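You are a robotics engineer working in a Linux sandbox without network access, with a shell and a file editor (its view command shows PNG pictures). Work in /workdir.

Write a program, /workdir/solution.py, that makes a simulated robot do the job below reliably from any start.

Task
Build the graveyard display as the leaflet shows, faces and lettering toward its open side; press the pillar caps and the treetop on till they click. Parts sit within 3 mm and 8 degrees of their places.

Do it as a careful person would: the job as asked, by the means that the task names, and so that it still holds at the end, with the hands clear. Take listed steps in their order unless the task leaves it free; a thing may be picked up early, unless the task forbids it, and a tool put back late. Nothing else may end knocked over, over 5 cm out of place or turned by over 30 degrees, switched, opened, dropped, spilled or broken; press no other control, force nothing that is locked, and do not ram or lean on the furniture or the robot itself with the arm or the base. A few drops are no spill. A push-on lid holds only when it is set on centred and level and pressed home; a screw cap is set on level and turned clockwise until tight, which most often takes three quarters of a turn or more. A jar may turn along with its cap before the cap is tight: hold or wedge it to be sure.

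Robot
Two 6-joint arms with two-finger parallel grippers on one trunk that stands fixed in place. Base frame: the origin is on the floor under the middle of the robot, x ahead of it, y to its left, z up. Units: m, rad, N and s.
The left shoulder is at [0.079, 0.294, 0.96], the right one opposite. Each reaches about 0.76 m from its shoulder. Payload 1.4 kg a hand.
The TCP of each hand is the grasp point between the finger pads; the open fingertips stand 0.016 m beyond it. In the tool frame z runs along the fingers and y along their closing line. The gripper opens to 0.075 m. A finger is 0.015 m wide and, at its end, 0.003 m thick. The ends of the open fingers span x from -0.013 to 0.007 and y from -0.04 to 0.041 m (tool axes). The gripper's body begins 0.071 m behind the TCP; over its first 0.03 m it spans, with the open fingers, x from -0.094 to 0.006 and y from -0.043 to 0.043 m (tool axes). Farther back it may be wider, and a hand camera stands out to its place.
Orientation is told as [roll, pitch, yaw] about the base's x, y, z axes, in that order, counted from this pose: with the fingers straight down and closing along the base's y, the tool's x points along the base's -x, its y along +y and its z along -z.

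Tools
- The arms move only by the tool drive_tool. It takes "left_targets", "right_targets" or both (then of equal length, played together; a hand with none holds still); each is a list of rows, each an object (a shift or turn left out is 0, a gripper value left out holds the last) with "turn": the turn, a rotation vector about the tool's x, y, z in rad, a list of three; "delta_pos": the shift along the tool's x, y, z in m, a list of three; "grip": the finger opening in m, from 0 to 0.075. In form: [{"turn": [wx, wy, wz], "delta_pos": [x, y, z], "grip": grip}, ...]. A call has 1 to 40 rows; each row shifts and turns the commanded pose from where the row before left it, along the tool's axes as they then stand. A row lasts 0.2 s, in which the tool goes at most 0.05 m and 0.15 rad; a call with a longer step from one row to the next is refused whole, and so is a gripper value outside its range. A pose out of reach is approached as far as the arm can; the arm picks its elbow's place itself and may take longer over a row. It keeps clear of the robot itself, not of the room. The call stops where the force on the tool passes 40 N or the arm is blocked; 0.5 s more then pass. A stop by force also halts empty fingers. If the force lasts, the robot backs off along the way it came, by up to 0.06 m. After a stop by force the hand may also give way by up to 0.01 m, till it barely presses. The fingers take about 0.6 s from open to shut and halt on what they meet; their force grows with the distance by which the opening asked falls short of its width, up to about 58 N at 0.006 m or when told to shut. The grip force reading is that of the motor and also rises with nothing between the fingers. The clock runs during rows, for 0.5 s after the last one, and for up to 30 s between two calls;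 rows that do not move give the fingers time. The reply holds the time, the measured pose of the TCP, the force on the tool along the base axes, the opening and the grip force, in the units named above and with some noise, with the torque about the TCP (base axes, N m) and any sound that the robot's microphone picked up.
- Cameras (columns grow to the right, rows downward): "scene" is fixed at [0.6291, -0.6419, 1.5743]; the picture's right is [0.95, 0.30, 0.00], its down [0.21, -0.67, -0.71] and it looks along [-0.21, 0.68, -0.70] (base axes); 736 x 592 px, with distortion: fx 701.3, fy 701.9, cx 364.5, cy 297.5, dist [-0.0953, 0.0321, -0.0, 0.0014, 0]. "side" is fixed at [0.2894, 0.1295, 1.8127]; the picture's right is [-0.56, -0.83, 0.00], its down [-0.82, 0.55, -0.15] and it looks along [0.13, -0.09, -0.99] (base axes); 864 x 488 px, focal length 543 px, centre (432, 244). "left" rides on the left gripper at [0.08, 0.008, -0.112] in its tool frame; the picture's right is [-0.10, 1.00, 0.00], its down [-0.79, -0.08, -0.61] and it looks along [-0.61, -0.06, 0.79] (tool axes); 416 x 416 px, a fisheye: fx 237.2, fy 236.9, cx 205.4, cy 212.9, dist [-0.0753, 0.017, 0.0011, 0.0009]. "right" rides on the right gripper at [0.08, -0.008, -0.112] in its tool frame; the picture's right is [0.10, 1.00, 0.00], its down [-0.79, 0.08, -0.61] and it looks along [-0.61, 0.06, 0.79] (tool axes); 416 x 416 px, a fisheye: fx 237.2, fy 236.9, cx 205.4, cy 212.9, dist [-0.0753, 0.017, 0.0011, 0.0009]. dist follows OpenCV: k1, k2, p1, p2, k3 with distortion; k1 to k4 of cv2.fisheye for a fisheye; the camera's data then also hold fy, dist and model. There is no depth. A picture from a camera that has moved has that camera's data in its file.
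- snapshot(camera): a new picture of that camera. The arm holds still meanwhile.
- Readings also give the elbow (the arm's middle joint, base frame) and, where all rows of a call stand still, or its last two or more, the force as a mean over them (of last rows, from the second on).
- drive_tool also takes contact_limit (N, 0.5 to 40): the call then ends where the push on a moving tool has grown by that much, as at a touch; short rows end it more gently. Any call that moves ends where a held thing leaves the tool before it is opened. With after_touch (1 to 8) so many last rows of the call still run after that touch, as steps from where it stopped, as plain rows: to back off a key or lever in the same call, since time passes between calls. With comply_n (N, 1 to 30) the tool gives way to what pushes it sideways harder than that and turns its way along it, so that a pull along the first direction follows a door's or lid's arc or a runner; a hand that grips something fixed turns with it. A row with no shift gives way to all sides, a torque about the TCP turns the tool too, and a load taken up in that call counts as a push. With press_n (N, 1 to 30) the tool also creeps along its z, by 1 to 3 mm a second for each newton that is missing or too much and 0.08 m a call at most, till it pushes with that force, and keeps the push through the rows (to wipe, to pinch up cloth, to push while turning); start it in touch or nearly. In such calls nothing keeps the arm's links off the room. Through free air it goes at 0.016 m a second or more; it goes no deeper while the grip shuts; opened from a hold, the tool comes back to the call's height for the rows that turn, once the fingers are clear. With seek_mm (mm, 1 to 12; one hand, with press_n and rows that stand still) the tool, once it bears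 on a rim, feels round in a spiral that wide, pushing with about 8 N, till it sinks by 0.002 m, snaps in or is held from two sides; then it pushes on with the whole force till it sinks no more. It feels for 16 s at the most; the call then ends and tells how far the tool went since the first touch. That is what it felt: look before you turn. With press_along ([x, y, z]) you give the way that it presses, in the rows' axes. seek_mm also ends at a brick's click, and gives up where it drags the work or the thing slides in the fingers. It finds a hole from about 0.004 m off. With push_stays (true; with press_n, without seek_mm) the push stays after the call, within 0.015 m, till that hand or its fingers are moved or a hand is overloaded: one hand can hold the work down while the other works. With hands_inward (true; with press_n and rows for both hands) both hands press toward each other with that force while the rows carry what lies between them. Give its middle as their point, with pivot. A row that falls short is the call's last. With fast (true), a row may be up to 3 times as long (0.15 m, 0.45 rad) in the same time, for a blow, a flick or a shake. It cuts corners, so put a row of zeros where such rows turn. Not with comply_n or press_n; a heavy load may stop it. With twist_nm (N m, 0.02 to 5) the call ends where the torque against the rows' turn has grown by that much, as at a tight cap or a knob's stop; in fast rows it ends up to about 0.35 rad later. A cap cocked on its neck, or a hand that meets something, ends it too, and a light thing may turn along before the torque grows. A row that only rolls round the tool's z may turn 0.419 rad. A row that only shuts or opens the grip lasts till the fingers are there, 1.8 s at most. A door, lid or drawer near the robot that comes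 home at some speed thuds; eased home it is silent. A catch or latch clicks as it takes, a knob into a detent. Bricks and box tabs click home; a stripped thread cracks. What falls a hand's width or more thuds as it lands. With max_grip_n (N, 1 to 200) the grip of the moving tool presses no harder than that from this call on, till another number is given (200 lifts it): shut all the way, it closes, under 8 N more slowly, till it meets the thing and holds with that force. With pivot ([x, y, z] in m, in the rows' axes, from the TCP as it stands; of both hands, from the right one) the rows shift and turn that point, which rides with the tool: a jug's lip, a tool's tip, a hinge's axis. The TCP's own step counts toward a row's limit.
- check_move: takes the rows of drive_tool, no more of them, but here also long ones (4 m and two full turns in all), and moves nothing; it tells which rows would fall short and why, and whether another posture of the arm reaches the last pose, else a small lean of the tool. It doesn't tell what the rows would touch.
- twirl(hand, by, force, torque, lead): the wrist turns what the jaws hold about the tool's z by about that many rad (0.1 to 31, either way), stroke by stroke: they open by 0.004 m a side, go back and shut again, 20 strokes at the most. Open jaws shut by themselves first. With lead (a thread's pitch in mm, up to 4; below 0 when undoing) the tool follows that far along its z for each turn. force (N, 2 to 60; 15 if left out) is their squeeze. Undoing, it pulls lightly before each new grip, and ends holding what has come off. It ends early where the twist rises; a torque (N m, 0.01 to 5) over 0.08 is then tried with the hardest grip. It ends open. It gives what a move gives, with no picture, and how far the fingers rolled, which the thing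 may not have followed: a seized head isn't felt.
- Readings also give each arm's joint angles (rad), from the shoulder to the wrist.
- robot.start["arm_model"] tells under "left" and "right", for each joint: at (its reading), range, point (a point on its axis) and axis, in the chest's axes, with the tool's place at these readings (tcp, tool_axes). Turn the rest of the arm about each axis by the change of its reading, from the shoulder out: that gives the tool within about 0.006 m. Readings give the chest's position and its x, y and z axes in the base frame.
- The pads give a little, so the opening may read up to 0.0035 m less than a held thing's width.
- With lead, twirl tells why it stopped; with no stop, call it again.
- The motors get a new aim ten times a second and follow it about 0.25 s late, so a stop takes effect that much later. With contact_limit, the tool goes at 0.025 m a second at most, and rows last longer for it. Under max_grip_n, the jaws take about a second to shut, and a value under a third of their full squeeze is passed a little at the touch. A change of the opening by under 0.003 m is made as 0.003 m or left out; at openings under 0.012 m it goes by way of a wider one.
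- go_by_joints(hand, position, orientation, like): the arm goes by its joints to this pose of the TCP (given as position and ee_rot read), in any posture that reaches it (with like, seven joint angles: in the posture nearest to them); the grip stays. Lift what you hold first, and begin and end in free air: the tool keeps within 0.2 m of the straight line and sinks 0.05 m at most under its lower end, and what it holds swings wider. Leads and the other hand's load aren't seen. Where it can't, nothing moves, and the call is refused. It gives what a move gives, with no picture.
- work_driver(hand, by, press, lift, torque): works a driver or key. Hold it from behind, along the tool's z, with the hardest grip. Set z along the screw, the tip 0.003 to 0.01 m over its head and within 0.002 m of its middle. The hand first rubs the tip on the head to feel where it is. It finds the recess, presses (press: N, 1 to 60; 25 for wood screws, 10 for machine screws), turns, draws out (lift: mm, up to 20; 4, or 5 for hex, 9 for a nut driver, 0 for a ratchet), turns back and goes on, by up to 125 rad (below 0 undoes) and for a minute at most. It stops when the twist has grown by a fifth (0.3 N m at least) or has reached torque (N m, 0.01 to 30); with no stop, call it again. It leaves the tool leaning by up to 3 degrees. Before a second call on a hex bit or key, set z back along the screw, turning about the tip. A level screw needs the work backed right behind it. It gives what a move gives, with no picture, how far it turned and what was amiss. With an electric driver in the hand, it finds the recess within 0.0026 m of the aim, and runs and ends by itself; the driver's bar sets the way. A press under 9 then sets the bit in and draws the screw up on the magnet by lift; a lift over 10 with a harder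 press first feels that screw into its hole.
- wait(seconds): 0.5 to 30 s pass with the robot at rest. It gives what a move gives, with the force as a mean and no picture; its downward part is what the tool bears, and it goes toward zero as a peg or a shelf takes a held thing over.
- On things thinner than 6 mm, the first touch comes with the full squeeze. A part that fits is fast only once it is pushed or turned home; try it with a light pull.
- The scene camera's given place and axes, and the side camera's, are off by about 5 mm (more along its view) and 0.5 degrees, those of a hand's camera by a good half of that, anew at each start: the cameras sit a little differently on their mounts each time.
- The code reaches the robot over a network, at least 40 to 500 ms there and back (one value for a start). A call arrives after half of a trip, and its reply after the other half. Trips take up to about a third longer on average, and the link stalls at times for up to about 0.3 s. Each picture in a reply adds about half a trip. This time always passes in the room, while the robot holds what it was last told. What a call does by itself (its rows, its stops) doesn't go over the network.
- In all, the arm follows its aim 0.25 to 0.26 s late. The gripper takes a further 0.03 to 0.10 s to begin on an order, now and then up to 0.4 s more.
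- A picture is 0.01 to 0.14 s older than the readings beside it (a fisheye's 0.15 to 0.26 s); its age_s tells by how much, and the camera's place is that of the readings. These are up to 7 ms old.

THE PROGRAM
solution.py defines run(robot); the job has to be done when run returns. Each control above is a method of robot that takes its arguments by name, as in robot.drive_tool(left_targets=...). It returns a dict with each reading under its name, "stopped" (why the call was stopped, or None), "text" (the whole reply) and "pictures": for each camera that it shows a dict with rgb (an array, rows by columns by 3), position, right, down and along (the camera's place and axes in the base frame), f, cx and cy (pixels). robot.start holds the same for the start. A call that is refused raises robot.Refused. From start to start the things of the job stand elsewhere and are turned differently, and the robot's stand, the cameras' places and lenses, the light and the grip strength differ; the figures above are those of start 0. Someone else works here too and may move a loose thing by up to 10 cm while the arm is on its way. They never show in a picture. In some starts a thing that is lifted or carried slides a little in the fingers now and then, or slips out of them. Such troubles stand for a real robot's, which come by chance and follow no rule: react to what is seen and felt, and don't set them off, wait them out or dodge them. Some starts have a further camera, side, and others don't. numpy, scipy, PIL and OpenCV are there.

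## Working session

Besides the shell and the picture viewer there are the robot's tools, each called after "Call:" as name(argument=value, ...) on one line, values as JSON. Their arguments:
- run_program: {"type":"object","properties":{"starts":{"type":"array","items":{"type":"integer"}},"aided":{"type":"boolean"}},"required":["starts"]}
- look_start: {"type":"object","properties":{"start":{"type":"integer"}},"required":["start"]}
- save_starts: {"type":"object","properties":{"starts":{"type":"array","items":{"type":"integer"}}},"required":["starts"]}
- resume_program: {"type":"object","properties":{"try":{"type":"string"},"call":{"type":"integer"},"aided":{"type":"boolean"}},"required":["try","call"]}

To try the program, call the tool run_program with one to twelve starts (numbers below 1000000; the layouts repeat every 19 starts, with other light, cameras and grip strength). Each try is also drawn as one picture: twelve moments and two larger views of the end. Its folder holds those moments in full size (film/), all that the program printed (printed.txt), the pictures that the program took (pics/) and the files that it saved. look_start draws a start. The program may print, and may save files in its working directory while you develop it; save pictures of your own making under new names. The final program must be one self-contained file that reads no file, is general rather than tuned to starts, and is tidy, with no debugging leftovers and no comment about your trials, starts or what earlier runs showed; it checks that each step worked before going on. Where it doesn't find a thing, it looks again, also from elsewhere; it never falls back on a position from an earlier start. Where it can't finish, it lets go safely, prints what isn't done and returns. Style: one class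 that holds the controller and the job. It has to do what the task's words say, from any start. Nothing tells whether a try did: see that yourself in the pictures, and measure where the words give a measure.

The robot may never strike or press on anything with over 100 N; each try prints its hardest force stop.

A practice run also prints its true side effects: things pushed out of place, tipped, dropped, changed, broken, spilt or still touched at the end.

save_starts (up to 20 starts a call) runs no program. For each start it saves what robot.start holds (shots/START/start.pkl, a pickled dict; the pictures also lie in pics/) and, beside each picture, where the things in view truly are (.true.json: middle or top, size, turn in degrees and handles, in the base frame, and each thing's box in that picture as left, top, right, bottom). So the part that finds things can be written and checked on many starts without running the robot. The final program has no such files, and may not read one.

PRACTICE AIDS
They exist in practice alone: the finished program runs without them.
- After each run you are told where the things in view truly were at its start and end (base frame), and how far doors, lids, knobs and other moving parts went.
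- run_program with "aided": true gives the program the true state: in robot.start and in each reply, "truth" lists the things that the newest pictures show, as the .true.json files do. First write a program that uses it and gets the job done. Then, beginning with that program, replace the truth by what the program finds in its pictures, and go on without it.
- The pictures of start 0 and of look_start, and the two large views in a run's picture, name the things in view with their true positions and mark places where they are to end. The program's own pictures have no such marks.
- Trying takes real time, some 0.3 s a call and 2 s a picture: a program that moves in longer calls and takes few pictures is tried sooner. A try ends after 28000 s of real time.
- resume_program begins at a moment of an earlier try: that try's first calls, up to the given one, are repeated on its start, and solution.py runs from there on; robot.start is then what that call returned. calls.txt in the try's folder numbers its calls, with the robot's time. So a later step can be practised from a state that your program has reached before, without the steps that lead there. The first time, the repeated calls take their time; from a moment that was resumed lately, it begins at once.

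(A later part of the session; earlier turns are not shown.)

```bash
cd /workdir; cat src/b_things.py; cat tools/dev.py; cat tmp/e31.py
```

```text
PEGS = np.array([(-38, -2), (-36, -42), (6, -46), (42, -6)])


def plinth_shape():
    pockets = [block(i * 68, j * 68, 18.8, 18.8, 4, 18) for i in (-1, 1) for j in (-1, 1)]
    pockets += [block(4, 38, 31, 10.8, 4, 18), block(42, 38, 13, 8.8, 4, 18), block(4, 4, 25.2, 33.2, 4, 18),
                lathe([(8.5, 4), (8.5, 18)], -36, 36)]
    return model([solid(block(0, 0, 168, 168, 0, 16), "grass", [solid(pocket, "bare") for pocket in pockets]),
                  solid(block(0, -74, 84.3, 13.3, 15, 16.3), "label"), solid(block(0, -74, 77, 5.5, 15, 16.35), "text")]
                 + [solid(lathe([(2.7, 15), (2.7, 25.2), (2, 27)], x, y, 12), "peg") for x, y in PEGS])


def pillar_shape():
    grooves = [solid(block(s * 10.1, 0, 10, 5.2, 11.8, 70), "groove") for s in (-1, 1)]
    grooves += [solid(block(0, s * 10.1, 5.2, 10, 11.8, 70), "groove") for s in (-1, 1)]
    return model([solid(block(0, 0, 18, 18, 0, 10.6), "stone"),
                  solid(block(0, 0, 17.7, 17.7, 9.6, 57.2), "stone", grooves),
                  solid(lathe([(4.3, 56), (4.3, 61.3), (1.9, 64.3)], sides=10), "stone")])


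def cap_shape():
    return model([solid(lathe([(11.5, 0), (11.7, 5), (11.3, 7.4), (3, 8.8)], sides=16), "stone",
                        [solid(lathe([(4.2, -3), (4.2, 7)], sides=10), "groove")]),
                  solid(egg((0, 0, 16), (6.65, 6.65, 6.5)), "stone")])


def headstone_shape():
    outline = [(15 * np.cos(a), 39.7 + 14.9 * np.sin(a)) for a in np.linspace(0, np.pi, 9)] + [(15, 0), (-15, 0)]
    return model([solid([(x, y, z) for x, z in outline for y in (-5, 5)], "stone"),
                  solid(block(0, -5, 21, 0.2, 37.3, 44.4), "writing")])


def cross_shape():
    return model([solid(block(0, 0, 12, 8, 0, 57.5), "stone"), solid(block(0, 0, 28, 8, 37, 46), "stone")])


def trunk_shape():
    return model([solid(lathe([(7.6, 0), (7.6, 13.6), (6, 61.4)], sides=14), "bark"),
                  solid(lathe([(2.8, 60), (2.8, 68.3), (0.8, 71)], sides=10), "bark")])


def treetop_shape():
    boughs = [[(-3.7, 1.2, 13.5), (-9.6, 7.8, 28.4), (-9.8, 10.3, 33.9), (-16.3, 12, 47.2)],
              [(5.9, 4.1, 16.9), (11.4, 6.1, 26.4), (15.5, 6.4, 35.1), (20.3, 10.3, 42.7)],
              [(0.6, -3.9, 15.7), (1.4, -9.7, 23.1), (-1.4, -12.9, 33.5), (0.5, -19.4, 41.5)]]
    twigs = [[(-10.5, 5.4, 25.8), (-17.3, 2.4, 28.9), (-21.9, 1, 35.7)], [(-10, 9, 32.6), (-4.8, 10.2, 38.4), (0.7, 12, 47.8)],
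             [(14.8, 5, 31.9), (11.5, 0, 39.9), (11.4, -3.3, 47.8)], [(-1.5, -11.9, 35), (-3.7, -8.6, 39), (-7.1, -5, 48.4)],
             [(0.1, -9.5, 24.7), (8.7, -15.7, 28.7), (12.5, -19, 35.3)]]
    solids = [solid(lathe([(8.2, 0), (8.5, 3.5), (8.4, 12.3), (3.6, 20.6)], sides=14), "bark",
                    [solid(lathe([(3.8, -3), (3.8, 10)], sides=10), "soil")])]
    for lines, radii in ((boughs, (3.2, 2.7, 1.95, 0.95)), (twigs, (1.6, 1.2, 0.55))):
        solids += [solid(limb(line[i], line[i + 1], radii[i], radii[i + 1], 6), "bark")
                   for line in lines for i in range(len(line) - 1)]
    return model(solids)


def mound_shape():
    moss = np.array(lathe([(1, 20.5), (1, 24), (0.71, 26.5)], sides=12)) * (12, 16.1, 1)
    return model([solid(block(0, 0, 23.8, 32, 0, 21.5), "soil"), solid(moss, "moss")])


def pumpkin_shape(paint, radii, height, top):
    profile = zip(radii, np.array([0, 0.13, 0.36, 0.6, 0.85, 1]) * height)
    return model([solid(lathe(profile, sides=14), paint),
                  solid(lathe([(2.6, height - 2), (1.6, top)], sides=6), "stalk")])


def ghost_shape():
    sheet = solid(lathe([(11.8, 0), (9.7, 27), (8.8, 33), (6.5, 37), (3.5, 39)], sides=16), "white")
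    eyes = [solid(egg((s * 3.85, -8.3, 28.9), (1.7, 1.2, 2.2), 6), "ink") for s in (-1, 1)]
    return model([sheet, solid(egg((0, -9.5, 21.9), (1.8, 1.2, 2.5), 6), "ink")] + eyes)


def doll_shape():
    solids = [solid(lathe([(11, 0), (11.5, 3), (10.4, 11), (7.3, 20.5)], sides=14), "dress"),
              solid(egg((0, -0.2, 32.1), (10.5, 10.5, 10.5)), "white"),
              solid(egg((0, 0, 0), (13.3, 12.8, 9.1)) @ rot_x(-0.75).T + (0, 4.5, 35.9), "hair"),
              solid(lathe([(10.5, 21), (9.5, 24)], sides=10), "white"),
              solid(egg((0, -10.6, 32.9), (1.5, 1, 1.3), 6), "hair")]
    for s in (-1, 1):
        solids += [solid(limb((s * 9.6, -1.4, 17.7), (s * 10.5, -7.4, 9.4), 2.3, 2.3, 6), "white"),
                   solid(limb((s * 5.8, -6, 4.2), (s * 7.9, -16, 3.9), 3.1, 3.1, 6), "white"),
                   solid(egg((s * 8, -17, 4.6), (3.1, 2.6, 4.6), 6), "ink"),
                   solid(egg((s * 3.9, -9, 35.3), (1.3, 1, 1.3), 6), "ink")]
    return model(solids)


def fence_shape():
    solids = [solid(block(s * 59.7, 0, 5.6, 3.6, 0, 44), "iron") for s in (-1, 1)]
    solids += [solid(block(0, 0, 123, 4, low, high), "iron") for low, high in ((4, 8), (30, 33.3))]
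    for x in np.arange(-5, 6) * 9.83:
        solids += [solid(block(x, 0, 1.9, 1.9, 4, 39.2), "iron"),
                   solid(block(x, 0, 3.9, 1.9, 39, 39.2) + [(x, 0, 44)], "iron")]
    return model(solids)


def rack_shape():
    slots = [solid(block(0, k * 38.2, 128, 5.6, 4, 30), "bare") for k in (-1, 0, 1)]
    return model([solid(block(0, 0, 142.6, 107.4, 0, 14.6), "wood", slots)])


def stand_shape():
    slots = [block(-51.9, 0, 31.4, 11, 4, 30), block(7.5, 0, 14, 9, 4, 30), lathe([(8.7, 4), (8.7, 30)], 61.8, 0, 14)]
    return model([solid(block(0, 0, 156, 40, 0, 13), "wood", [solid(slot, "bare") for slot in slots])])


def leaflet_shape(x=0.0, y=0.0):
    """A leaning card on its easel, from the middle of its foot."""
    card = [(x + i * 210, y + j + 99 * k, 280 * k) for i in (-1, 1) for j in (0, 3) for k in (0, 1)]
    return model([solid(card, "paper"), solid(block(x, y + 68, 420, 130, 0, 3) + card[1::2], "other")])


def bench_shape():
    """The table, the wall and the other kit, from the middle of the fence rack."""
    return model([solid(block(500, -2, 1250, 500, -30, 0), "table"), solid(block(500, 455, 2400, 400, -100, 900), "other"),
                  solid(block(533.5, -102.5, 47, 195, 0, 14), "wood"), solid(block(533, -125, 22, 130, 14, 32), "other"),
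                  solid(lathe([(4, 14), (4, 95)], 533, -18, 6), "wood"), solid(egg((533, -18, 106), (19, 19, 23), 8), "other"),
                  solid(block(840, -95, 520, 270, 0, 35), "other"), solid(block(840, -40, 400, 110, 0, 90), "other")]
                 + leaflet_shape(740, 110).solids)


def hand_shape(side, gap):
    """The two fingers and their slides, in the tool's frame."""
    def section(z, outer, far, inner):
        return [(x, y, z) for x in (6.3, far) for y in (inner, outer)]

    def slab(x0, x1, y0, y1, z0, z1):
        return [(x, y, z) for x in (x0, x1) for y in (y0, y1) for z in (z0, z1)]

    def finger(points, s):
        return solid([(x, side * s * (gap / MM / 2 + y), z) for x, y, z in points], "hand")

    solids = []
    knuckle = section(-4.3, 5.3, -20.9, 0.6)
    for s, upper in ((1, section(-51.3, 24, -59.5, 3.2) + section(-70.7, 24.5, -75.5, 4.2)),
                     (-1, section(-55.1, 25.8, -62.6, 3.4) + section(-62.7, 25.3, -68.9, 3.8))):
        solids += [finger(section(15.5, 2.75, -4.8, 0.4) + section(9.3, 4.5, -10.9, 0.5) + knuckle, s),
                   finger(knuckle + upper, s)]
    return model(solids + [finger(slab(7, -12, -34.6, 5, -64.5, -70.7), 1), finger(slab(7, -12, -34.6, -6, -70.7, -78), 1),
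                           finger(slab(-80, 0, 4, 24.5, -70.7, -66.7), 1)])


PALM = model([solid(block(-40, 0, 96, 92, -99, -73), "hand"), solid(lathe([(33, -95), (33, -170)], -44, 0, 12), "hand")])


BEAM = model([solid(block(60, 0, 270, 900, 815, 900), "hand"), solid(lathe([(45, 900), (45, 1900)], 10, 0, 8), "hand")])
BENCH = bench_shape()
FURNITURE = model(bench_shape().solids[1:])
OPEN_TABLE = model([solid(block(700, 0, 1000, 2000, 710, 740), "table")])
TABLE = 0.74
ROUND = 24
X, Y, Z = np.eye(3)


def make_kind(name, shape, turns, pinches=(), rests=(), rights=0, bulk=None, rough=0.2, vivid=1.0, face=()):
    """turns: in how many yaws it looks the same. pinches: middle, yaw of the closing line (None for any) and width.

    rests: what points up when it lies on the table. rights: from what lean, in degrees, it falls upright.
    rough: by how many mm the model is off. vivid: how well its paints stand out from the table.
    face: marks that tell its front, as dark spots, plain spots beside them, their normal and their contrast."""
    rests = [np.array(up) / norm(up) for up in (Z, *rests)]
    return Record(name=name, shape=shape, turns=turns, pinches=pinches, rights=rights, bulk=bulk or shape, grasps=None,
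                  rough=rough * MM, vivid=vivid, face=face, rests=rests, usual=rests[name == "treetop"],
                  points=skin(bulk or shape, 0.006),
                  dots=dotted(shape, 240 if shape.radius < 0.06 else 900))


def upright_pinches(heights, yaw, width):
    return [((0, 0, z), yaw, width) for z in heights]


KINDS = {kind.name: kind for kind in [
    make_kind("plinth", plinth_shape(), 1, [((*(a + b) / 2, 24), np.arctan2(*(b - a)[::-1]) / DEG, norm(b - a) + 5.4)
                                            for a, b in zip(PEGS, PEGS[1:])], rough=0.08),
    make_kind("rack", rack_shape(), 2), make_kind("stand", stand_shape(), 1), make_kind("leaflet", leaflet_shape(), 1),
    make_kind("yellow pumpkin", pumpkin_shape("yellow", (7.5, 9.8, 11.3, 11.2, 9.2, 5), 18.3, 23.6), ROUND,
              upright_pinches([8], None, 23), [X, (1, 0, -1)], 20, rough=0.4),
    make_kind("orange pumpkin", pumpkin_shape("orange", (8, 12.3, 14.7, 14.6, 12, 5), 23.5, 28.8), ROUND,
              upright_pinches([11], None, 30), [X, (1, 0, -1)], 20, rough=0.4),
    make_kind("mound", mound_shape(), 2, upright_pinches([10, 19.5], 0, 24) + upright_pinches([10, 19.5], 90, 32),
              [X, Y, -Z], 20, rough=0.3),
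    make_kind("cross", cross_shape(), 2, upright_pinches([26, 41, 51], 90, 8) + upright_pinches([26, 53], 0, 12)
              + [((0, y, 41.5), 0, 28) for y in (0, -3, 3)], [Y]),
    make_kind("headstone", headstone_shape(), 1, upright_pinches([28, 42], 90, 10) + upright_pinches([22], 0, 30)
              + [((0, y, 34), 0, 30) for y in (0, -3, 3)],
              [X, -X, Y, -Y], face=[([(x, -5, z) for x in np.arange(-9, 10, 1.5) for z in (38.5, 41, 43.5)],
                                     [(x, -5, z) for x in np.arange(-8, 9, 2) for z in (21, 24, 47.5)], -Y, 0.16)]),
    make_kind("doll", doll_shape(), 1, upright_pinches([15.5], None, 22), [X, -X, -Y, (0, 1, 0.2)],
              bulk=model([solid(lathe([(11.5, 0), (11.5, 20), (10, 38), (5, 45)], sides=16), "dress"),
                          solid(block(0, -10, 21, 16, 0, 7), "white")]), rough=0.5, vivid=0.5),
    make_kind("ghost", ghost_shape(), 1, upright_pinches([12, 20], None, 22), [X, -X, Y, -Y], rough=0.4,
              face=[([(x, y, z)], [(0.9 * x, 0.9 * y, z + 4.5), (x, y, z - 4.5), (x - 3.8, y + 1, z), (x + 3.8, y + 1, z)],
                     np.array([x, y, 2]) / norm([x, y, 2]), 0.6)
                    for x, y, z in ((-3.85, -8.9, 28.9), (3.85, -8.9, 28.9), (0, -10.3, 21.9))]),
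    make_kind("trunk", trunk_shape(), ROUND, upright_pinches([26, 40, 54], None, 14), [X]),
    make_kind("pillar", pillar_shape(), 4, upright_pinches([24, 37, 49], 0, 18), [X]),
    make_kind("fence", fence_shape(), 2, [((x, 0, z), 90, 4) for x in (0, -30, 30) for z in (32, 38)], [Y],
              bulk=model([solid(block(0, 0, 125, 4, 0, 44), "iron")]), rough=0.12),
    make_kind("cap", cap_shape(), ROUND, upright_pinches([7], None, 23.4), [X, (0.9, 0, -0.42)], 30),
    make_kind("treetop", treetop_shape(), 1, upright_pinches([6], None, 17),
              [(-0.06, -0.99, 0.1), (0.89, 0.44, 0.1), (-0.8, 0.6, 0.1)], rough=0.4)]}


def make_seat(name, kind, x, y, z, depth, yaw=0, on=(), base="plinth"):
    """A place for a part on a base: how deep the part goes in, and the seats whose parts carry it."""
    return Record(name=name, kind=KINDS[kind], place=pose(np.array([x, y, z]) * MM, rot_z(yaw * DEG)),
                  depth=depth * MM, on=on, base=base, clicks=kind in ("cap", "treetop"))


CORNERS = {"back left": (-68, 68), "back right": (68, 68), "front left": (-68, -68), "front right": (68, -68)}
SEATS = [make_seat(kind, kind, x, y, z, 12 if z == 4 else 11) for kind, x, y, z in (
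    ("yellow pumpkin", -36, -42, 16), ("orange pumpkin", 42, -6, 16), ("mound", 4, 4, 4), ("cross", 42, 38, 4),
    ("headstone", 4, 38, 4), ("doll", 6, -46, 16), ("ghost", -38, -2, 16), ("trunk", -36, 36, 4))]
SEATS += [make_seat(corner + " pillar", "pillar", x, y, 4, 12) for corner, (x, y) in CORNERS.items()]
SEATS += [make_seat("back fence", "fence", 0, 68, 16, 45.5, 0, ("back left pillar", "back right pillar")),
          make_seat("left fence", "fence", -68, 0, 16, 45.5, 90, ("front left pillar", "back left pillar")),
          make_seat("right fence", "fence", 68, 0, 16, 45.5, 90, ("front right pillar", "back right pillar"))]
SEATS += [make_seat(corner + " cap", "cap", x, y, 61.5, 7.2, 0, (corner + " pillar",)) for corner, (x, y) in CORNERS.items()]
SEATS += [make_seat("treetop", "treetop", -36, 36, 65.4, 9.6, 0, ("trunk",))]

SLOTS = [make_seat(f"slot {k + 2}", "fence", 0, k * 38.2, 4, 10.6, base="rack") for k in (-1, 0, 1)]
SLOTS += [make_seat(kind + " slot", kind, x, 0, 4, 9, base="stand") for kind, x in (("headstone", -51.9), ("cross", 7.5), ("trunk", 61.8))]

SEAT_DOUBT = np.array([1, 1, 1.5, 2.5, 2.5, 4])
RACK_PLAY = np.array([1.5, 0.5, 0, 2, 0, 0.2])
STAND_ON_BENCH = pose((0.3885, 0.003, 0))
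LANDMARKS = dotted(model([solid(block(215, -85, 680, 330, -1, 0), "table"), BENCH.solids[2]] + KINDS["rack"].shape.solids
                         + moved(KINDS["stand"].shape.solids, STAND_ON_BENCH)), 2400)
LEAFLET_FOOT = dotted(model([solid([(i * 210, j + 35 * k, 99 * k) for i in (-1, 1) for j in (0, 1) for k in (0, 1)], "paper")]), 1500)


# ======================= dev harness
import pickle, os, time, resource
np.set_printoptions(precision=2, suppress=True, linewidth=200)
T0, LIMIT = time.time(), 4500
D6 = np.array([1e3] * 3 + [1 / DEG] * 3)
def extra(r): return [l for l in r['text'].split('\n') if not (l.startswith(('left_', 'right_', 'chest', 't:', 'drive_tool t', 'wait t', 'go_by_joints t', 'stops so far')) or 'joints allow' in l)]
def show(im, s=4, g=0.7):
    im = (255 * (np.clip(im, 0, 255) / 255.) ** g).astype(np.uint8)[::-1, ::-1, ::-1]
    return cv2.resize(im, None, fx=s, fy=s, interpolation=cv2.INTER_CUBIC if s >= 1 else cv2.INTER_AREA)
def trio(v, c, s=3):
    b = c.box; return np.hstack([show(v.image[b[1]:b[3], b[0]:b[2]], s), show(c.painting, s), show(128 + 3 * c.error * v.usable[b[1]:b[3], b[0]:b[2], None], s, 1)])
class Tap:
    def __init__(s, robot): s.r = robot; s.start = robot.start; s.Refused = robot.Refused; s.n = 0; s.truth = robot.start.get('truth'); s.t = 0; s.pic = None
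    def __getattr__(s, name):
        f = getattr(s.r, name)
        def g(**k):
            r = f(**k); s.n += 1; s.t = r.get('t', s.t)
            if r.get('truth'): s.truth = r['truth']
            if name == 'snapshot': s.pic = r['pictures'][k['camera']]
            return r
        return g
NAMES = {'plinth': 'plinth', 'yellow': 'yellow pumpkin', 'orange': 'orange pumpkin', 'mound': 'mound', 'cross': 'cross', 'headstone': 'headstone', 'doll': 'doll', 'ghost': 'ghost', 'trunk': 'trunk', 'pillar': 'pillar', 'fence': 'fence'}
def truths(T):
    T = T['things'] if isinstance(T, dict) else T
    return [([v for k, v in NAMES.items() if k in t['name']][0], pose([*t['centre'][:2], t['centre'][2] - t['size'][2] / 2], rot_z(t['yaw'] * DEG))) for t in T]
MIDS = {'yellow pumpkin': (0, 0, .012), 'orange pumpkin': (0, 0, .0145), 'doll': (0, -.0025, .0225), 'ghost': (0, 0, .0195)}
def f1(a): return '[' + ' '.join('%.1f' % x for x in np.ravel(a)) + ']'
class Dev(Builder):
    pics = True
    def __init__(s, robot): Builder.__init__(s, Tap(robot))
    def follow(s, arm, path, rest=0, free=True, **o):
        a0, c0 = arm.angles.copy(), arm.command.copy(); s.sent = []
        r = Builder.follow(s, arm, path, rest, free, **o)
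        with open('moves.pkl', 'ab') as f: pickle.dump(dict(n=s.robot.n, side=arm.side, a0=a0, c0=c0, path=np.array(path), sent=np.array(s.sent), a1=arm.angles.copy(), c1=arm.command.copy(), rest=rest, free=free, lags=arm.lags.copy(), force=arm.force, held=bool(arm.held)), f)
        s.sent = []
        return r
    def send(s, arm, commands, grip=None, **o): s.sent = getattr(s, 'sent', []) + list(commands); return Builder.send(s, arm, commands, grip, **o)
    def put(s, k, T, sp): t = [t for t in s.all(k) if t.lost][0]; s.reset(t, None, T, sp); t.faced = True; return t
    def from_truth(s):
        for k, T in truths(s.robot.truth):
            T[2, 3] = TABLE + (.004 if k in ('fence', 'cross', 'trunk') else 0)
            if k == 'doll': T = T @ pose((0, .0025, 0))
            s.put(k, T, [2, 2, .1, .06, .06, 1] if k != 'plinth' else [1, 1, .01, .01, .01, .6])
        f = s.all('fence'); P = np.mean([t.place for t in f], 0); P = pose([*P[:2, 3], TABLE], f[0].place[:3, :3] @ rot_z(np.pi * (f[0].place[1, 0] > 0))); s.put('rack', P, [2, 2, .1, .06, .06, 1])
        s.put('stand', P @ pose((.3885, .003, 0)), [2, 2, .1, .06, .06, 1]); s.put('leaflet', P @ pose((.19, .105, 0)), [1] * 6)
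    def all(s, k): return [t for t in s.things if t.kind.name == k]
    def say(s, *a): print(s.robot.n, *a)
    def bearing(s, arm, p): d = np.asarray(p)[:2] - arm_root(arm.side)[:2, 3]; return np.arctan2(d[1], d[0])

    def note(s, what, *a):
        if what == 'track':
            v, t, f = a
            s.say(' ', t.kind.name, f'q{f.misfit:.2f} s{f.surprise:.1f} b{f.backing:.2f}' if f else 'none', s.err(t), *(['held', f1(t.place[:3, 3] * 1e3)] if t is v.arm.held else []))
            if f and s.pics: b = f.copy.box; cv2.imwrite(f'{s.robot.n:03d}_{t.kind.name.split()[0]}.png', trio(v, f.copy, min(3, 300 / max(b[2] - b[0], b[3] - b[1]))))
        elif what == 'reply':
            e = extra(a[0])
            if e or a[0]['stopped']: s.say('  !', a[0]['stopped'], e)
        elif what == 'lag':
            if a[1] > 25: s.say('  lag', f1(a[0] * 1e3), 's%.0f' % a[1])
        elif what == 'opinion': s.say('  opinion', a[0].kind.name, f'q{a[1].misfit:.2f} s{a[1].surprise:.1f} b{a[1].backing:.2f}', f1(a[2]))
        elif what == 'gap': s.say('GAP', a[0].kind.name, f1(s.where(a[0])[:3, 3] * 1e3), f'{a[1]:.0f}/{a[2]:.0f}')
        elif what == 'landed': s.say('  landed', f1(a[0] * D6), f1(a[1].force))
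        elif what == 'grip': s.say(f'  grip {a[0].gap*1e3:.1f} of {a[1].width*1e3:.1f}, {a[0].squeeze} N')
        elif what in ('try', 'down', 'hover'): s.say(' ', what, f1(a[0] * 1e3 - [0, 0, a[2].depth * 1e3 * (what != 'down')]), 'aside', f1(a[1][:2] * 1e3), 'F', a[3].force[2])
        elif what == 'placed':
            d = difference(s.relate(s.plinth, a[0])[0], a[1].place) * D6; d[5] = wrap(d[5], 360 / a[0].kind.turns); s.say('PLACED', a[1].name, f1(d), *a[2:])
        elif what == 'found': s.say('FOUND', a[0].kind.name, f1(s.where(a[0])[:3, 3] * 1e3), 'up', f1(s.where(a[0])[2, :3]), 'yaw %.0f' % (yaw_of(s.where(a[0])) / DEG), f1(a[1]), s.err(a[0]))
        elif what == 'plan':
            t, name, m = a
            s.say(f'PLAN t{s.robot.t:.0f} cpu{time.process_time():.0f}', name + ('' if t.kind.name in name else ':' + t.kind.name), f1(s.where(t)[:2, 3] * 1e3), *([m.arm.name, f'cost {m.cost:.1f} to {m.seat.name if m.seat else f1(m.goal[:2,3]*1e3)} tilts {180-lean_of(s.where(t) @ m.grasp)/DEG:.0f} {180-lean_of(m.tool)/DEG:.0f} w{m.width*1e3:.0f} z{apply(m.held,m.spot)[2]*1e3:.0f} lean {m.leaning}'] if m else ['NONE']))
        elif what == 'keep':
            s.keep(a[0])
            if time.time() - T0 > LIMIT: raise KeyboardInterrupt
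        elif what == 'trouble': s.say('TROUBLE', a[0] if type(a[0]) is RuntimeError else 'BUG ' + __import__('traceback').format_exc(-4))
        else: s.say(what.upper() if what in ('trouble', 'drag', 'faced', 'audit') else '  ' + what, *[f1(x) if isinstance(x, np.ndarray) else '%.2f' % x if isinstance(x, float) else x for x in a])
    def err(s, t):
        T = s.robot.truth; T = T['things'] if isinstance(T, dict) else T or []
        C = [np.array(x['centre']) for x in T if t.kind.name.split()[0] in x['name']]; P = [np.array(x['centre']) for x in T if 'plinth' in x['name']]
        if P: s.true_plinth = P[0]
        if not C or not hasattr(s, 'true_plinth') or t is s.plinth: return ''
        c = apply(s.where(t), MIDS.get(t.kind.name, t.shape.middle)) - apply(s.where(s.plinth), [0, 0, .0135]) + s.true_plinth + [0, 0, .0005]
        return 'err' + f1((c - min(C, key=lambda x: norm(x - c))) * 1e3)
    def keep(s, tag):
        shared = {id(s.robot): ('robot', 0), **{id(k): ('kind', n) for n, k in KINDS.items()}, **{id(k.shape): ('shape', n) for n, k in KINDS.items()}, **{id(a.lens): ('lens', a.name) for a in s.arms}}
        with open(f'state_{s.robot.n:04d}.pkl', 'wb') as f:
            P = pickle.Pickler(f); P.persistent_id = lambda o: shared.get(id(o)); P.dump((s.robot.n, s.__dict__))
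def restored(cls, robot, path):
    s = cls.__new__(cls); U = pickle.Unpickler(open(path, 'rb')); run = os.path.dirname(path); tap = Tap(robot); L = {}
    def load(k):
        if k[0] == 'lens':
            if k[1] not in L: L[k[1]] = make_lens(pickle.load(open(run + '/lenses.pkl', 'rb'))[k[1]])
            return L[k[1]]
        return tap if k[0] == 'robot' else KINDS[k[1]] if k[0] == 'kind' else KINDS[k[1]].shape
    U.persistent_load = load; tap.n, d = U.load(); s.doubtful = False; s.__dict__.update(d)
    for a in s.arms:
        if not hasattr(a, 'aim'): a.lags, a.doubt, a.surprise = LAG_MEANS.copy(), np.diag(np.r_[np.zeros(6), LAG_SPREADS] ** 2), 0; s.rebase(a, a.command, 4)
    if robot.start.get('t'): __import__('shutil').copy(run + '/lenses.pkl', 'lenses.pkl')
    return s
def begin(robot):
    pickle.dump({c: robot.start['pictures'][c] for c in ('left', 'right')}, open('lenses.pkl', 'wb')); return Dev(robot)

STRAT = {9: (5, 11, 9, (0, 1, 2, 3, 4)), 10: (10, 11, 11, (0, 1.5, 3, 4.5, 6)), 14: (200, 8, 18, (0, 2, 4, 6)), 15: (2, 11, 6.5, (0, .7, 1.4, 2, 3)),
         28: (5, 17, 9, (0, 1.5, 3, 4.5)), 29: (20, 8, 15, (0, 2, 4, 6))}
def run(robot):
    import traceback
    s = begin(robot); s.pics = True; N, d, P, Fs = STRAT[int(os.getcwd().split('start')[-1])]
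    try:
        s.survey(); s.keep(''); arm = s.arms[0]
        for t in sorted(s.all('fence'), key=lambda t: s.where(t)[0, 3]):
          try:
            s.keep(''); s.busy = t; g = grasp_table(t.kind); st = s.source_station(t, g)
            mid = g.held[:, 0, :3, 3] + (g.held[:, 0, :3, :3] @ g.spots[..., None])[..., 0]
            st.costs[:, (np.abs(mid[:, 2] - .038) > .001) | (g.spots[:, 2] < .009)] = np.inf; st.checked = np.isinf(st.costs)
            for _ in range(6): s.check_station(st, g, 0, np.zeros(len(g.costs)), s.obstacles([t]))
            c = np.where(st.checked[0], st.costs[0], np.inf); f, v = np.unravel_index(c.argmin(), c.shape); m = make_move(arm, g, f, v)
            m.grasp = m.grasp @ pose(Z * (d - 11) * MM); m.held = m.held @ pose(Z * (d - 11) * MM)
            s.say('FENCE', f1(s.where(t)[:3, 3] * 1e3), 'lean', FENCE_LEANS[v % 11], 'tilt %.0f' % (180 - lean_of(m.held) / DEG), 'x', mid[f, 0], 'cost %.1f' % c[f, v], (N, d, P))
            s.reach(t, m); T0_ = s.where(arm); across = (s.where(t) @ m.held)[:3, 1]; out = across * np.sign(across[0])
            def st_(tag): s.say('   ', tag, 'gap %.1f sq %.1f' % (arm.gap * 1e3, arm.squeeze), f1(difference(s.where(arm), T0_) * D6), 'F', f1(arm.force))
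            s.set_grip(arm, 0, max_grip_n=N); st_('shut'); s.send(arm, [arm.command] * 4); st_('wait')
            T1 = s.where(arm)
            for F in Fs:
                s.press(arm, s.readings_for(arm, shifted(T0_, Z * (s.where(arm) - T0_)[2, 3])), Z * P + out * F, apply(s.where(arm), m.spot)); st_(f'F{F}')
                if (s.where(arm) - T1)[2, 3] > 0.012: break
            s.attach(t, arm); t.place = inverse(m.held); arm.held, arm.pinch = t, m.spot
            s.reset(t, arm, inverse(m.held), (1.5, .25, 2.5, .7, 4, .7), m.spot)
            s.send(arm, [arm.command] * 3, grip=0, max_grip_n=200); st_('hard')
            s.glide(arm, shifted(s.where(arm), Z * (T0_[2, 3] + 0.05 - s.where(arm)[2, 3]) - out * 0.02), 5, 3); st_('up')
            p0 = t.place.copy(); s.track_held(s.snapshot(arm)); s.track_held(s.snapshot(arm)); s.say('SLIP', f1(difference(t.place, p0) * D6), s.err(t))
          except RuntimeError as e: s.say('TROUBLE', e)
          if arm.held:
            s.travel(arm, pose((0.3, 0.52, 0.85), hand_turn(40 * DEG, 15 * DEG))); arm.held = None; s.set_grip(arm, WIDE)
          t.parent = None; s.lose(t)
    except BaseException: print(traceback.format_exc(-3))
    print('\n' * 3000)
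```

```bash
cd /workdir; cat src/f_find.py
```

```text
    # ------------------------------------------------------------ finding things

    def survey(self):
        """Find the bench and everything on it, and learn the arms' flaws on the way."""
        for arm in self.arms:
            self.park(arm)
        views, need = [], None
        for arm in self.arms:
            views.append(self.overview(arm))
            self.find_leaflet(views)
            cells = self.ground(0.02)
            need = np.ones(len(cells))[:, None] * np.ones(len(SIDES)) if need is None else need
            views += islice(self.views_of(cells, need, [arm]), 7)
            self.find_leaflet(views)
            self.park(arm)
        for thing, share in self.discover(views, False):
            if thing.parent is None and share < 0.6:
                self.lose(thing)
        if any(thing.lost for thing in self.parts):
            self.discover(views, True)
        self.surveyed = True

    def overview(self, arm):
        """A view from high up in which the plinth and the bench are recognised."""
        for number, (bearing, tilt) in enumerate(((-40, 25), (-25, 35), (-55, 25), (-35, 10))):
            place = arm_root(arm.side)[:3, 3] + rot_z(arm.side * bearing * DEG) @ (0.32, 0, 0.02)
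            self.travel(arm, pose(place, hand_turn(arm.side * (bearing + 15) * DEG, tilt * DEG)), WIDE, 3)
            view = self.snapshot(arm)
            if number == 0:
                self.study_hand(view)
            if self.watch_plinth(view) and (not self.rack.lost or self.find_bench(view)):
                return self.observe(view, False)
        raise RuntimeError("the plinth and the bench are not in sight")

    def watch_plinth(self, view):
        """Track the plinth in a view, or look for it anew. Tells whether the view shows it."""
        if not self.plinth.lost:
            expect(view, self.scene(view, self.parts + [self.plinth]))
            if self.in_sight(view, self.plinth) < 1500 or view.pose[2, 3] < TABLE + LOW_VIEW:
                return False
            self.loosen(self.plinth, (0.1, 0.1, 0, 0, 0, 0.05))
            if self.track(view, self.plinth, (5, 5, 0, 0, 0, 3)):
                return True
        dots, self.plinth.lost = self.plinth.kind.dots, True
        expect(view, self.scene(view, self.parts))
        grid = np.array([pose((x, y, TABLE)) for x in np.arange(0.24, 0.84, 0.03) for y in np.arange(-0.45, 0.5, 0.03)])
        starts = best_of([view], dots, grid, 1) @ FACE_SPINS[:18:6]
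        place = best_of([view], dots, climb([view], dots, starts, sliding(25, 15), self.chance, 30), 1)
        place = best_of([view], dots, climb([view], dots, place @ FACE_SPINS[::18], tumbling(4, 2), self.chance, 40), 1)[0]
        gain, covered, _ = support([view], dots, place[None])[:, 0]
        if gain < 0.35 * covered or covered < 2500:
            return False
        self.reset(self.plinth, None, pose((*place[:2, 3], TABLE), rot_z(yaw_of(place))), (25, 25, 0, 0, 0, 4))
        self.plinth.lost = not self.track(view, self.plinth, (5, 5, 0, 0, 0, 3))
        return not self.plinth.lost

    def find_bench(self, view):
        """Find the table with its rack and stand, on which the plinth lies."""
        expect(view, self.scene(view))
        view.explained[:] = 0.5
        middle = self.where(self.plinth)[:3, 3]
        grid = np.array([pose(middle, rot_z(yaw * DEG)) @ pose((-x, -y, 0)) for yaw in range(-170, 0, 10)
                         for x in np.arange(0, 0.45, 0.03) for y in np.arange(-0.16, 0.06, 0.03)])
        places = climb([view], LANDMARKS, best_of([view], LANDMARKS, grid, 6), sliding(15, 4), self.chance, 24)
        place = best_of([view], LANDMARKS, places, 1)
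        gain, covered, _ = support([view], LANDMARKS, place)[:, 0]
        self.note("bench", place[0, :3, 3] * 1e3, yaw_of(place[0]) / DEG, gain, covered)
        if gain < 0.1 * covered:
            return False
        self.reset(self.rack, None, place[0], (5, 5, 0, 0, 0, 1.5))
        self.reset(self.stand, None, place[0] @ STAND_ON_BENCH, (6, 6, 0, 0, 0, 2))
        return True

    def find_leaflet(self, views):
        self.recall(views, [self.leaflet])
        starts = self.where(self.rack) @ np.array([pose((x, 0.095, 0)) for x in (0.14, 0.22)])
        places = climb(views, LEAFLET_FOOT, starts, sliding(20, 2), self.chance, 20, 10)
        self.reset(self.leaflet, None, best_of(views, LEAFLET_FOOT, places, 1)[0], (3, 3, 0, 0, 0, 1))

    def recall(self, views, without=()):
        """Bring earlier views up to date with what is known now."""
        for view in views:
            view.pose = self.where(self.rack) @ view.from_rack
            expect(view, self.scene(view, without))

    def observe(self, view, with_plinth=True):
        """Learn from a view what it tells of the known things."""
        if with_plinth:
            self.watch_plinth(view)
        for holder in (self.rack, self.stand):
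            self.adopt([view], self.seat_guesses([slot for slot in SLOTS if getattr(self, slot.base) is holder]))
            expect(view, self.scene(view, self.parts + [holder]))
            if self.in_sight(view, holder) > 1000:
                self.track(view, holder, (0, 0, 0, 0, 0, 0))
        self.notice_gaps(view)
        view.from_rack = self.relate(self.rack, view.arm.camera)[0]
        return view

    def ground(self, spacing):
        """A grid of points just above the table, the plinth, the rack and the stand."""
        grid = np.stack(np.meshgrid(np.arange(-0.122, 0.56, spacing), np.arange(-0.245, 0.245, spacing), [0], indexing="ij"), -1)
        points = apply(self.where(self.rack), grid.reshape(-1, 3))
        for holder in (self.plinth, self.rack, self.stand):
            body, local = holder.shape.solids[0].corners, apply(inverse(self.where(holder)), points)
            points[np.all(np.abs(local[:, :2]) < body.max(0)[:2], 1) & (not holder.lost), 2] = TABLE + body[:, 2].max()
        return points + Z * GROUND_RISE

    def views_of(self, points, need, arms, near=0.22):
        """Yield views, each from where a camera sees most of the points from the sides that are still needed."""
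        while True:
            options = [self.vantage(arm, points, need, near) for arm in arms]
            best = max(options, key=lambda option: option.worth * (1 if option.arm.parked else 1.3))
            if best.worth <= 0:
                return
            arm = best.arm
            need *= (1 - 0.85 * best.sights) * (1 - 0.4 * best.sights.max(1, keepdims=True))
            self.park(self.other(arm))
            self.travel(arm, best.tool, None if arm.held else WIDE, 3)
            yield self.observe(self.snapshot(arm))

    def vantage(self, arm, points, need, near):
        """The best of many random poses for an arm's camera."""
        count, chance = 1500, self.chance
        aims = points[chance.choice(len(points), count, p=need.sum(1) / need.sum())]
        bearings = np.arctan2(*(aims - arm.root.place[:3, 3]).T[1::-1]) + chance.normal(0, 0.9, count)
        angles = np.c_[bearings, -chance.uniform(-0.3, 0.9, count), chance.normal(0, 0.25, count)]
        tools = np.tile(np.eye(4), (count, 1, 1))
        tools[:, :3, :3] = Rotation.from_euler("ZYX", angles).as_matrix() @ DOWNWARD
        rays = np.c_[chance.uniform(-0.5, 0.5, count), chance.uniform(-0.6, -0.1, count), np.ones(count)]
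        rays *= (near * chance.uniform(0.7, 1.4, count) / np.linalg.norm(rays, axis=1))[:, None]
        tools[:, :3, 3] = aims - np.einsum("nij,nj->ni", tools[:, :3, :3], apply(arm.camera.place, rays))
        postures, strain = self.strain(arm, tools)
        lowest = TABLE + (0.095 if any(thing.lost for thing in self.things) else 0.04) + 0.05 * bool(arm.held)
        kept = np.flatnonzero((strain < 1.2) & (tools[:, 2, 3] > lowest))[:150]
        if len(kept):
            kept = kept[self.room_for(arm, postures[kept], WIDE, self.obstacles([arm.held]), False, horizon=0.03) > 0.022]
        if not len(kept):
            return Record(arm=arm, worth=0)
        blank, heights = self.blank_view(arm, np.eye(4), WIDE), self.heights([arm.held])
        blank.nearness = np.where(blank.usable, draw(arm.lens, [blank.hand], (0, 0, arm.lens.width, arm.lens.height), False)[0][0], 1e3).ravel()
        best = Record(arm=arm, worth=0)
        for tool in tools[kept]:
            camera = tool @ arm.camera.place
            _, distances, clear = glimpse(blank, apply(inverse(camera), points).T)
            ways = (camera[:3, 3] - points) / distances[:, None]
            marks = points[:, None] + ways[:, None] * np.minimum(SIGHT_STEPS, distances[:, None])[..., None]
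            clear &= np.all(heights[height_cells(marks)] < marks[..., 2], 1)
            sights = np.maximum(ways @ SIDES.T, 0) ** 3 * (clear * np.minimum(near / distances, 1) ** 2)[:, None]
            if np.sum(sights * need) > best.worth:
                best = Record(arm=arm, worth=np.sum(sights * need), tool=tool, sights=sights)
        return best

    def heights(self, without):
        """A map of how high the known things stand."""
        heights = np.zeros((HEIGHT_CELLS, HEIGHT_CELLS))
        for thing in self.things:
            if not thing.lost and thing not in without:
                points = apply(self.where(thing), thing.kind.points)
                np.maximum.at(heights, height_cells(points), points[:, 2])
        return heights

    def odd_sites(self, views, thorough):
        """Points of the ground over which the views show something that is not known: the middles of such spots, or all."""
        ground, totals = self.ground(0.003), 0
        points = np.vstack([ground, ground + Z * 0.025]) if thorough else ground
        for view in views:
            panels = [Record(shape=thing.kind.bulk, place=inverse(view.pose) @ self.where(thing))
                      for thing in self.parts if thing.kind.name == "fence" and not thing.lost]
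            barred = maximum_filter(draw(view.lens, panels, (0, 0, view.lens.width, view.lens.height), False)[1][0], 5).ravel()
            pixels, distances, clear = glimpse(view, apply(inverse(view.pose), points).T)
            vague = (barred[pixels] > 0) | (view.explained[pixels] == 0.75)
            weights = clear / np.maximum(distances, 0.2) ** 3
            totals = totals + weights * np.where(vague, [[0], [0.15]], [1 - view.explained[pixels], np.ones(len(points))])
        odd = (totals[0] > (0.6 if thorough else 0.8) * (totals[1] + 3)).reshape(1 + thorough, GROUND_COLUMNS, -1).any(0)
        odd = blurred(odd.astype(np.float32), 2.0)
        if not thorough:
            return thinned(ground[((odd == maximum_filter(odd, 5)) & (odd > 0.45)).ravel()], 0.008) - Z * GROUND_RISE
        ground, odd = ground.reshape(*odd.shape, 3)[::2, ::2].reshape(-1, 3), maximum_filter(odd, 5)[::2, ::2].ravel()
        return ground[[k for k in np.argsort(-odd)[:250] if odd[k] > 0.4]] - Z * GROUND_RISE

    def missing(self, kind):
        return [thing for thing in self.parts if thing.kind is kind and thing.lost]

    def seat_guesses(self, seats):
        """Guesses that lost parts stand in those of the seats that are free."""
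        guesses = []
        for seat in seats:
            base, kind = getattr(self, seat.base), seat.kind
            if self.missing(kind) and not base.lost and not self.occupant(seat) and all(name in self.seated for name in seat.on):
                spins = FACE_SPINS[::3] if kind.name in ("doll", "treetop") else FACE_SPINS[:1]
                guesses += [Record(kind=kind, place=self.seat_pose(seat) @ spin, weight=1.15, base=base,
                                   spreads=(0.4, 0.4, 1, 1.5, 1.5, 8 if len(spins) > 1 else 1)) for spin in spins]
        return guesses

    def occupant(self, seat):
        """The part that stands in or just over a seat, if any."""
        middle = apply(self.where(getattr(self, seat.base)), seat.place[:3, 3])
        for thing in self.parts:
            place = self.where(thing)
            if (thing.kind is seat.kind and not thing.lost and thing.parent not in self.arms
                    and norm((place[:3, 3] - middle) * [1, 1, 0.4]) < 0.008 and lean_of(place) < 30 * DEG):
                return thing
        return None

    def site_guesses(self, views, kind, sites, ups):
        """Guesses that a part of this kind rests at one of the sites with one of these sides up (None for any)."""
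        guesses, wanted = [], 4 + 3 * len(self.missing(kind))
        holders = self.obstacles([thing for thing in self.parts if thing not in self.seated.values()])
        for up in ups:
            upright = up is kind.rests[0]
            if up is None:
                turns = Rotation.random(150, random_state=self.chance).as_matrix()
            else:
                turns = [rot_z(yaw * DEG) @ turn(least_turn(up, Z)) for yaw in np.arange(0, 360 / (kind.turns if upright else 1), 22.5)]
            places = np.array([pose(site) for site in sites])[:, None] @ np.array([resting(kind.shape, r, 0, 0, 0) for r in turns])
            gains, covered, _ = support(views, kind.dots, places.reshape(-1, 4, 4)).reshape(3, len(sites), -1)
            scores = np.maximum(gains, 0) ** 2 / (covered + 1)
            chosen = [k for k in np.argsort(-scores.max(1))[:wanted] if scores[k].max() > 0]
            if chosen:
                size = max(4, 0.2 * kind.shape.radius / MM)
                starts = places[chosen, scores[chosen].argmax(1)]
                ends = (climb(views, kind.dots, starts, tumbling(size, 14), self.chance, 40, 14) if up is None
                        else climb(views, kind.dots, starts, sliding(size, 12), self.chance))
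                spreads = (3, 3, 3, 10, 10, 10) if up is None else (2, 2, 0.1, 0.1, 0.1, 6) if upright else (2, 2, 1, 6, 6, 6)
                ends = ends[clearance(carried(ends, kind.shape.middle[None]), np.zeros(1), holders) > -2 * MM]
                guesses += [Record(kind=kind, place=place, weight=0.7 if up is None else 1 if up is kind.usual else 0.8, base=None,
                                   spreads=spreads) for place in ends]
        return guesses

    def discover(self, views, thorough, any_way=False):
        """Give the lost parts the poses that account best for what the known scene leaves unexplained.

        A quick search thinks only of parts that rest as they usually do."""
        self.recall(views)
        self.adopt(views, self.seat_guesses(SLOTS))
        sites, guesses = self.odd_sites(views, thorough), self.seat_guesses(SEATS)
        for kind in KINDS.values():
            if self.missing(kind) and len(sites):
                guesses += self.site_guesses(views, kind, sites, kind.rests + [None] * any_way if thorough else [kind.usual])
        return self.adopt(views, guesses)

    def adopt(self, views, guesses):
        """Accept the guesses that hold up, the best first. Gives the parts found, and how plainly each shows."""
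        accepted = []
        for guess in guesses:
            guess.rated, guess.score = -1, np.inf
        while guesses:
            guess = guesses.pop(int(np.argmax([guess.score for guess in guesses])))
            kind, middle = guess.kind, apply(guess.place, guess.kind.shape.middle)
            if not self.missing(kind) or sum(other is kind and norm(middle - point) < 0.008 for other, point in self.mirages) > 1:
                continue
            if guess.rated < len(accepted):
                tables = [support([view], kind.dots, JITTERS @ guess.place) for view in views]
                guess.totals = sum(table[:, table[0].argmax()] for table in tables)
                guess.rated, guess.score = len(accepted), guess.weight * guess.totals[0]
                gain, covered, alike = guess.totals
                needed = kind.vivid * max(120, 0.2 * covered) if guess.base in (None, self.plinth) else 150 - min(covered, 130)
                guesses += [guess] * bool(gain > needed and alike > 0.45 * covered)
                continue
            if guess.base is None:
                guess.place = best_turned(views, kind, guess.place, self.chance)
            thing = min(self.missing(kind), key=lambda thing: norm(self.where(thing)[:3, 3] - middle))
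            self.reset(thing, guess.base, inverse(self.where(guess.base)) @ guess.place, guess.spreads)
            thing.faced = not kind.face
            self.note("found", thing, guess.totals)
            accepted.append((thing, guess.totals[0] / guess.totals[1] / kind.vivid))
            for view in views:
                expect(view, [Record(shape=kind.shape, place=inverse(view.pose) @ guess.place)], False)
                self.read_face(view, thing)
        return accepted

    def search(self, thing):
        """Look for a lost thing: first near where it was, then all over the bench."""
        thing.searches += 1
        cells = self.ground(0.02)
        distances = np.linalg.norm(cells[:, :2] - self.where(thing)[:2, 3], axis=1)
        need = np.exp(-0.5 * (distances / (0.06 * thing.searches ** 1.5)) ** 2)[:, None] * np.ones(len(SIDES)) + 1e-4
        views = []
        for view in islice(self.views_of(cells, need, self.arms), 1 + 2 * thing.searches):
            views.append(view)
            if not thing.lost:
                break
        if not self.plinth.lost:
            self.discover(views, True, thing.searches > 1)

    def read_face(self, view, thing):
        """Gather what a view tells of where a thing's face is."""
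        if not thing.faced:
            thing.signs += face_evidence(view, thing.kind, self.where(thing) @ FACE_SPINS)

    def inspect(self, thing):
        """Look at a thing from several sides, turning its model's face to where it most likely is, until that is plain."""
        middle = apply(self.where(thing), thing.shape.middle)
        options = np.arange(0, len(FACE_SPINS), 1 if thing.kind.name == "ghost" else len(FACE_SPINS) // 2)
        for view in islice(self.views_of((middle + Z * 0.02)[None], np.ones((1, len(SIDES))), self.arms, 0.17), 4):
            self.find_again(view, thing, (6, 6, 0.3, 0.5, 0.5, 10))
            expect(view, self.scene(view))
            self.read_face(view, thing)
            best = options[blurred(np.tile(thing.signs, 3)[None], 1.0)[0, len(FACE_SPINS) + options].argmax()]
            thing.place, thing.signs = thing.place @ FACE_SPINS[best], np.roll(thing.signs, -best)
            rivals = thing.signs[options[np.abs(wrap(options, len(FACE_SPINS))) > 9]]
            self.note("signs", thing.kind.name, best * 5, thing.signs[0], rivals.max())
            if thing.signs[0] > rivals.max() + 0.35 and (len(options) == 2 or thing.signs[0] > 0.3):
                self.loosen(thing, (0.3, 0.3, 0, 0, 0, 6))
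                thing.faced = self.track(view, thing, (2, 2, 0.3, 0.5, 0.5, 10))
                self.note("faced", thing.kind.name, yaw_of(self.where(thing)) / DEG)
                return

    def find_again(self, view, thing, slack):
        """Track a thing that the view must show."""
        if thing.lost or not self.track(view, thing, slack):
            self.mirages.append((thing.kind, apply(self.where(thing), thing.shape.middle)))
            self.lose(thing)
            raise RuntimeError(f"the {thing.kind.name} is not where it was")
```

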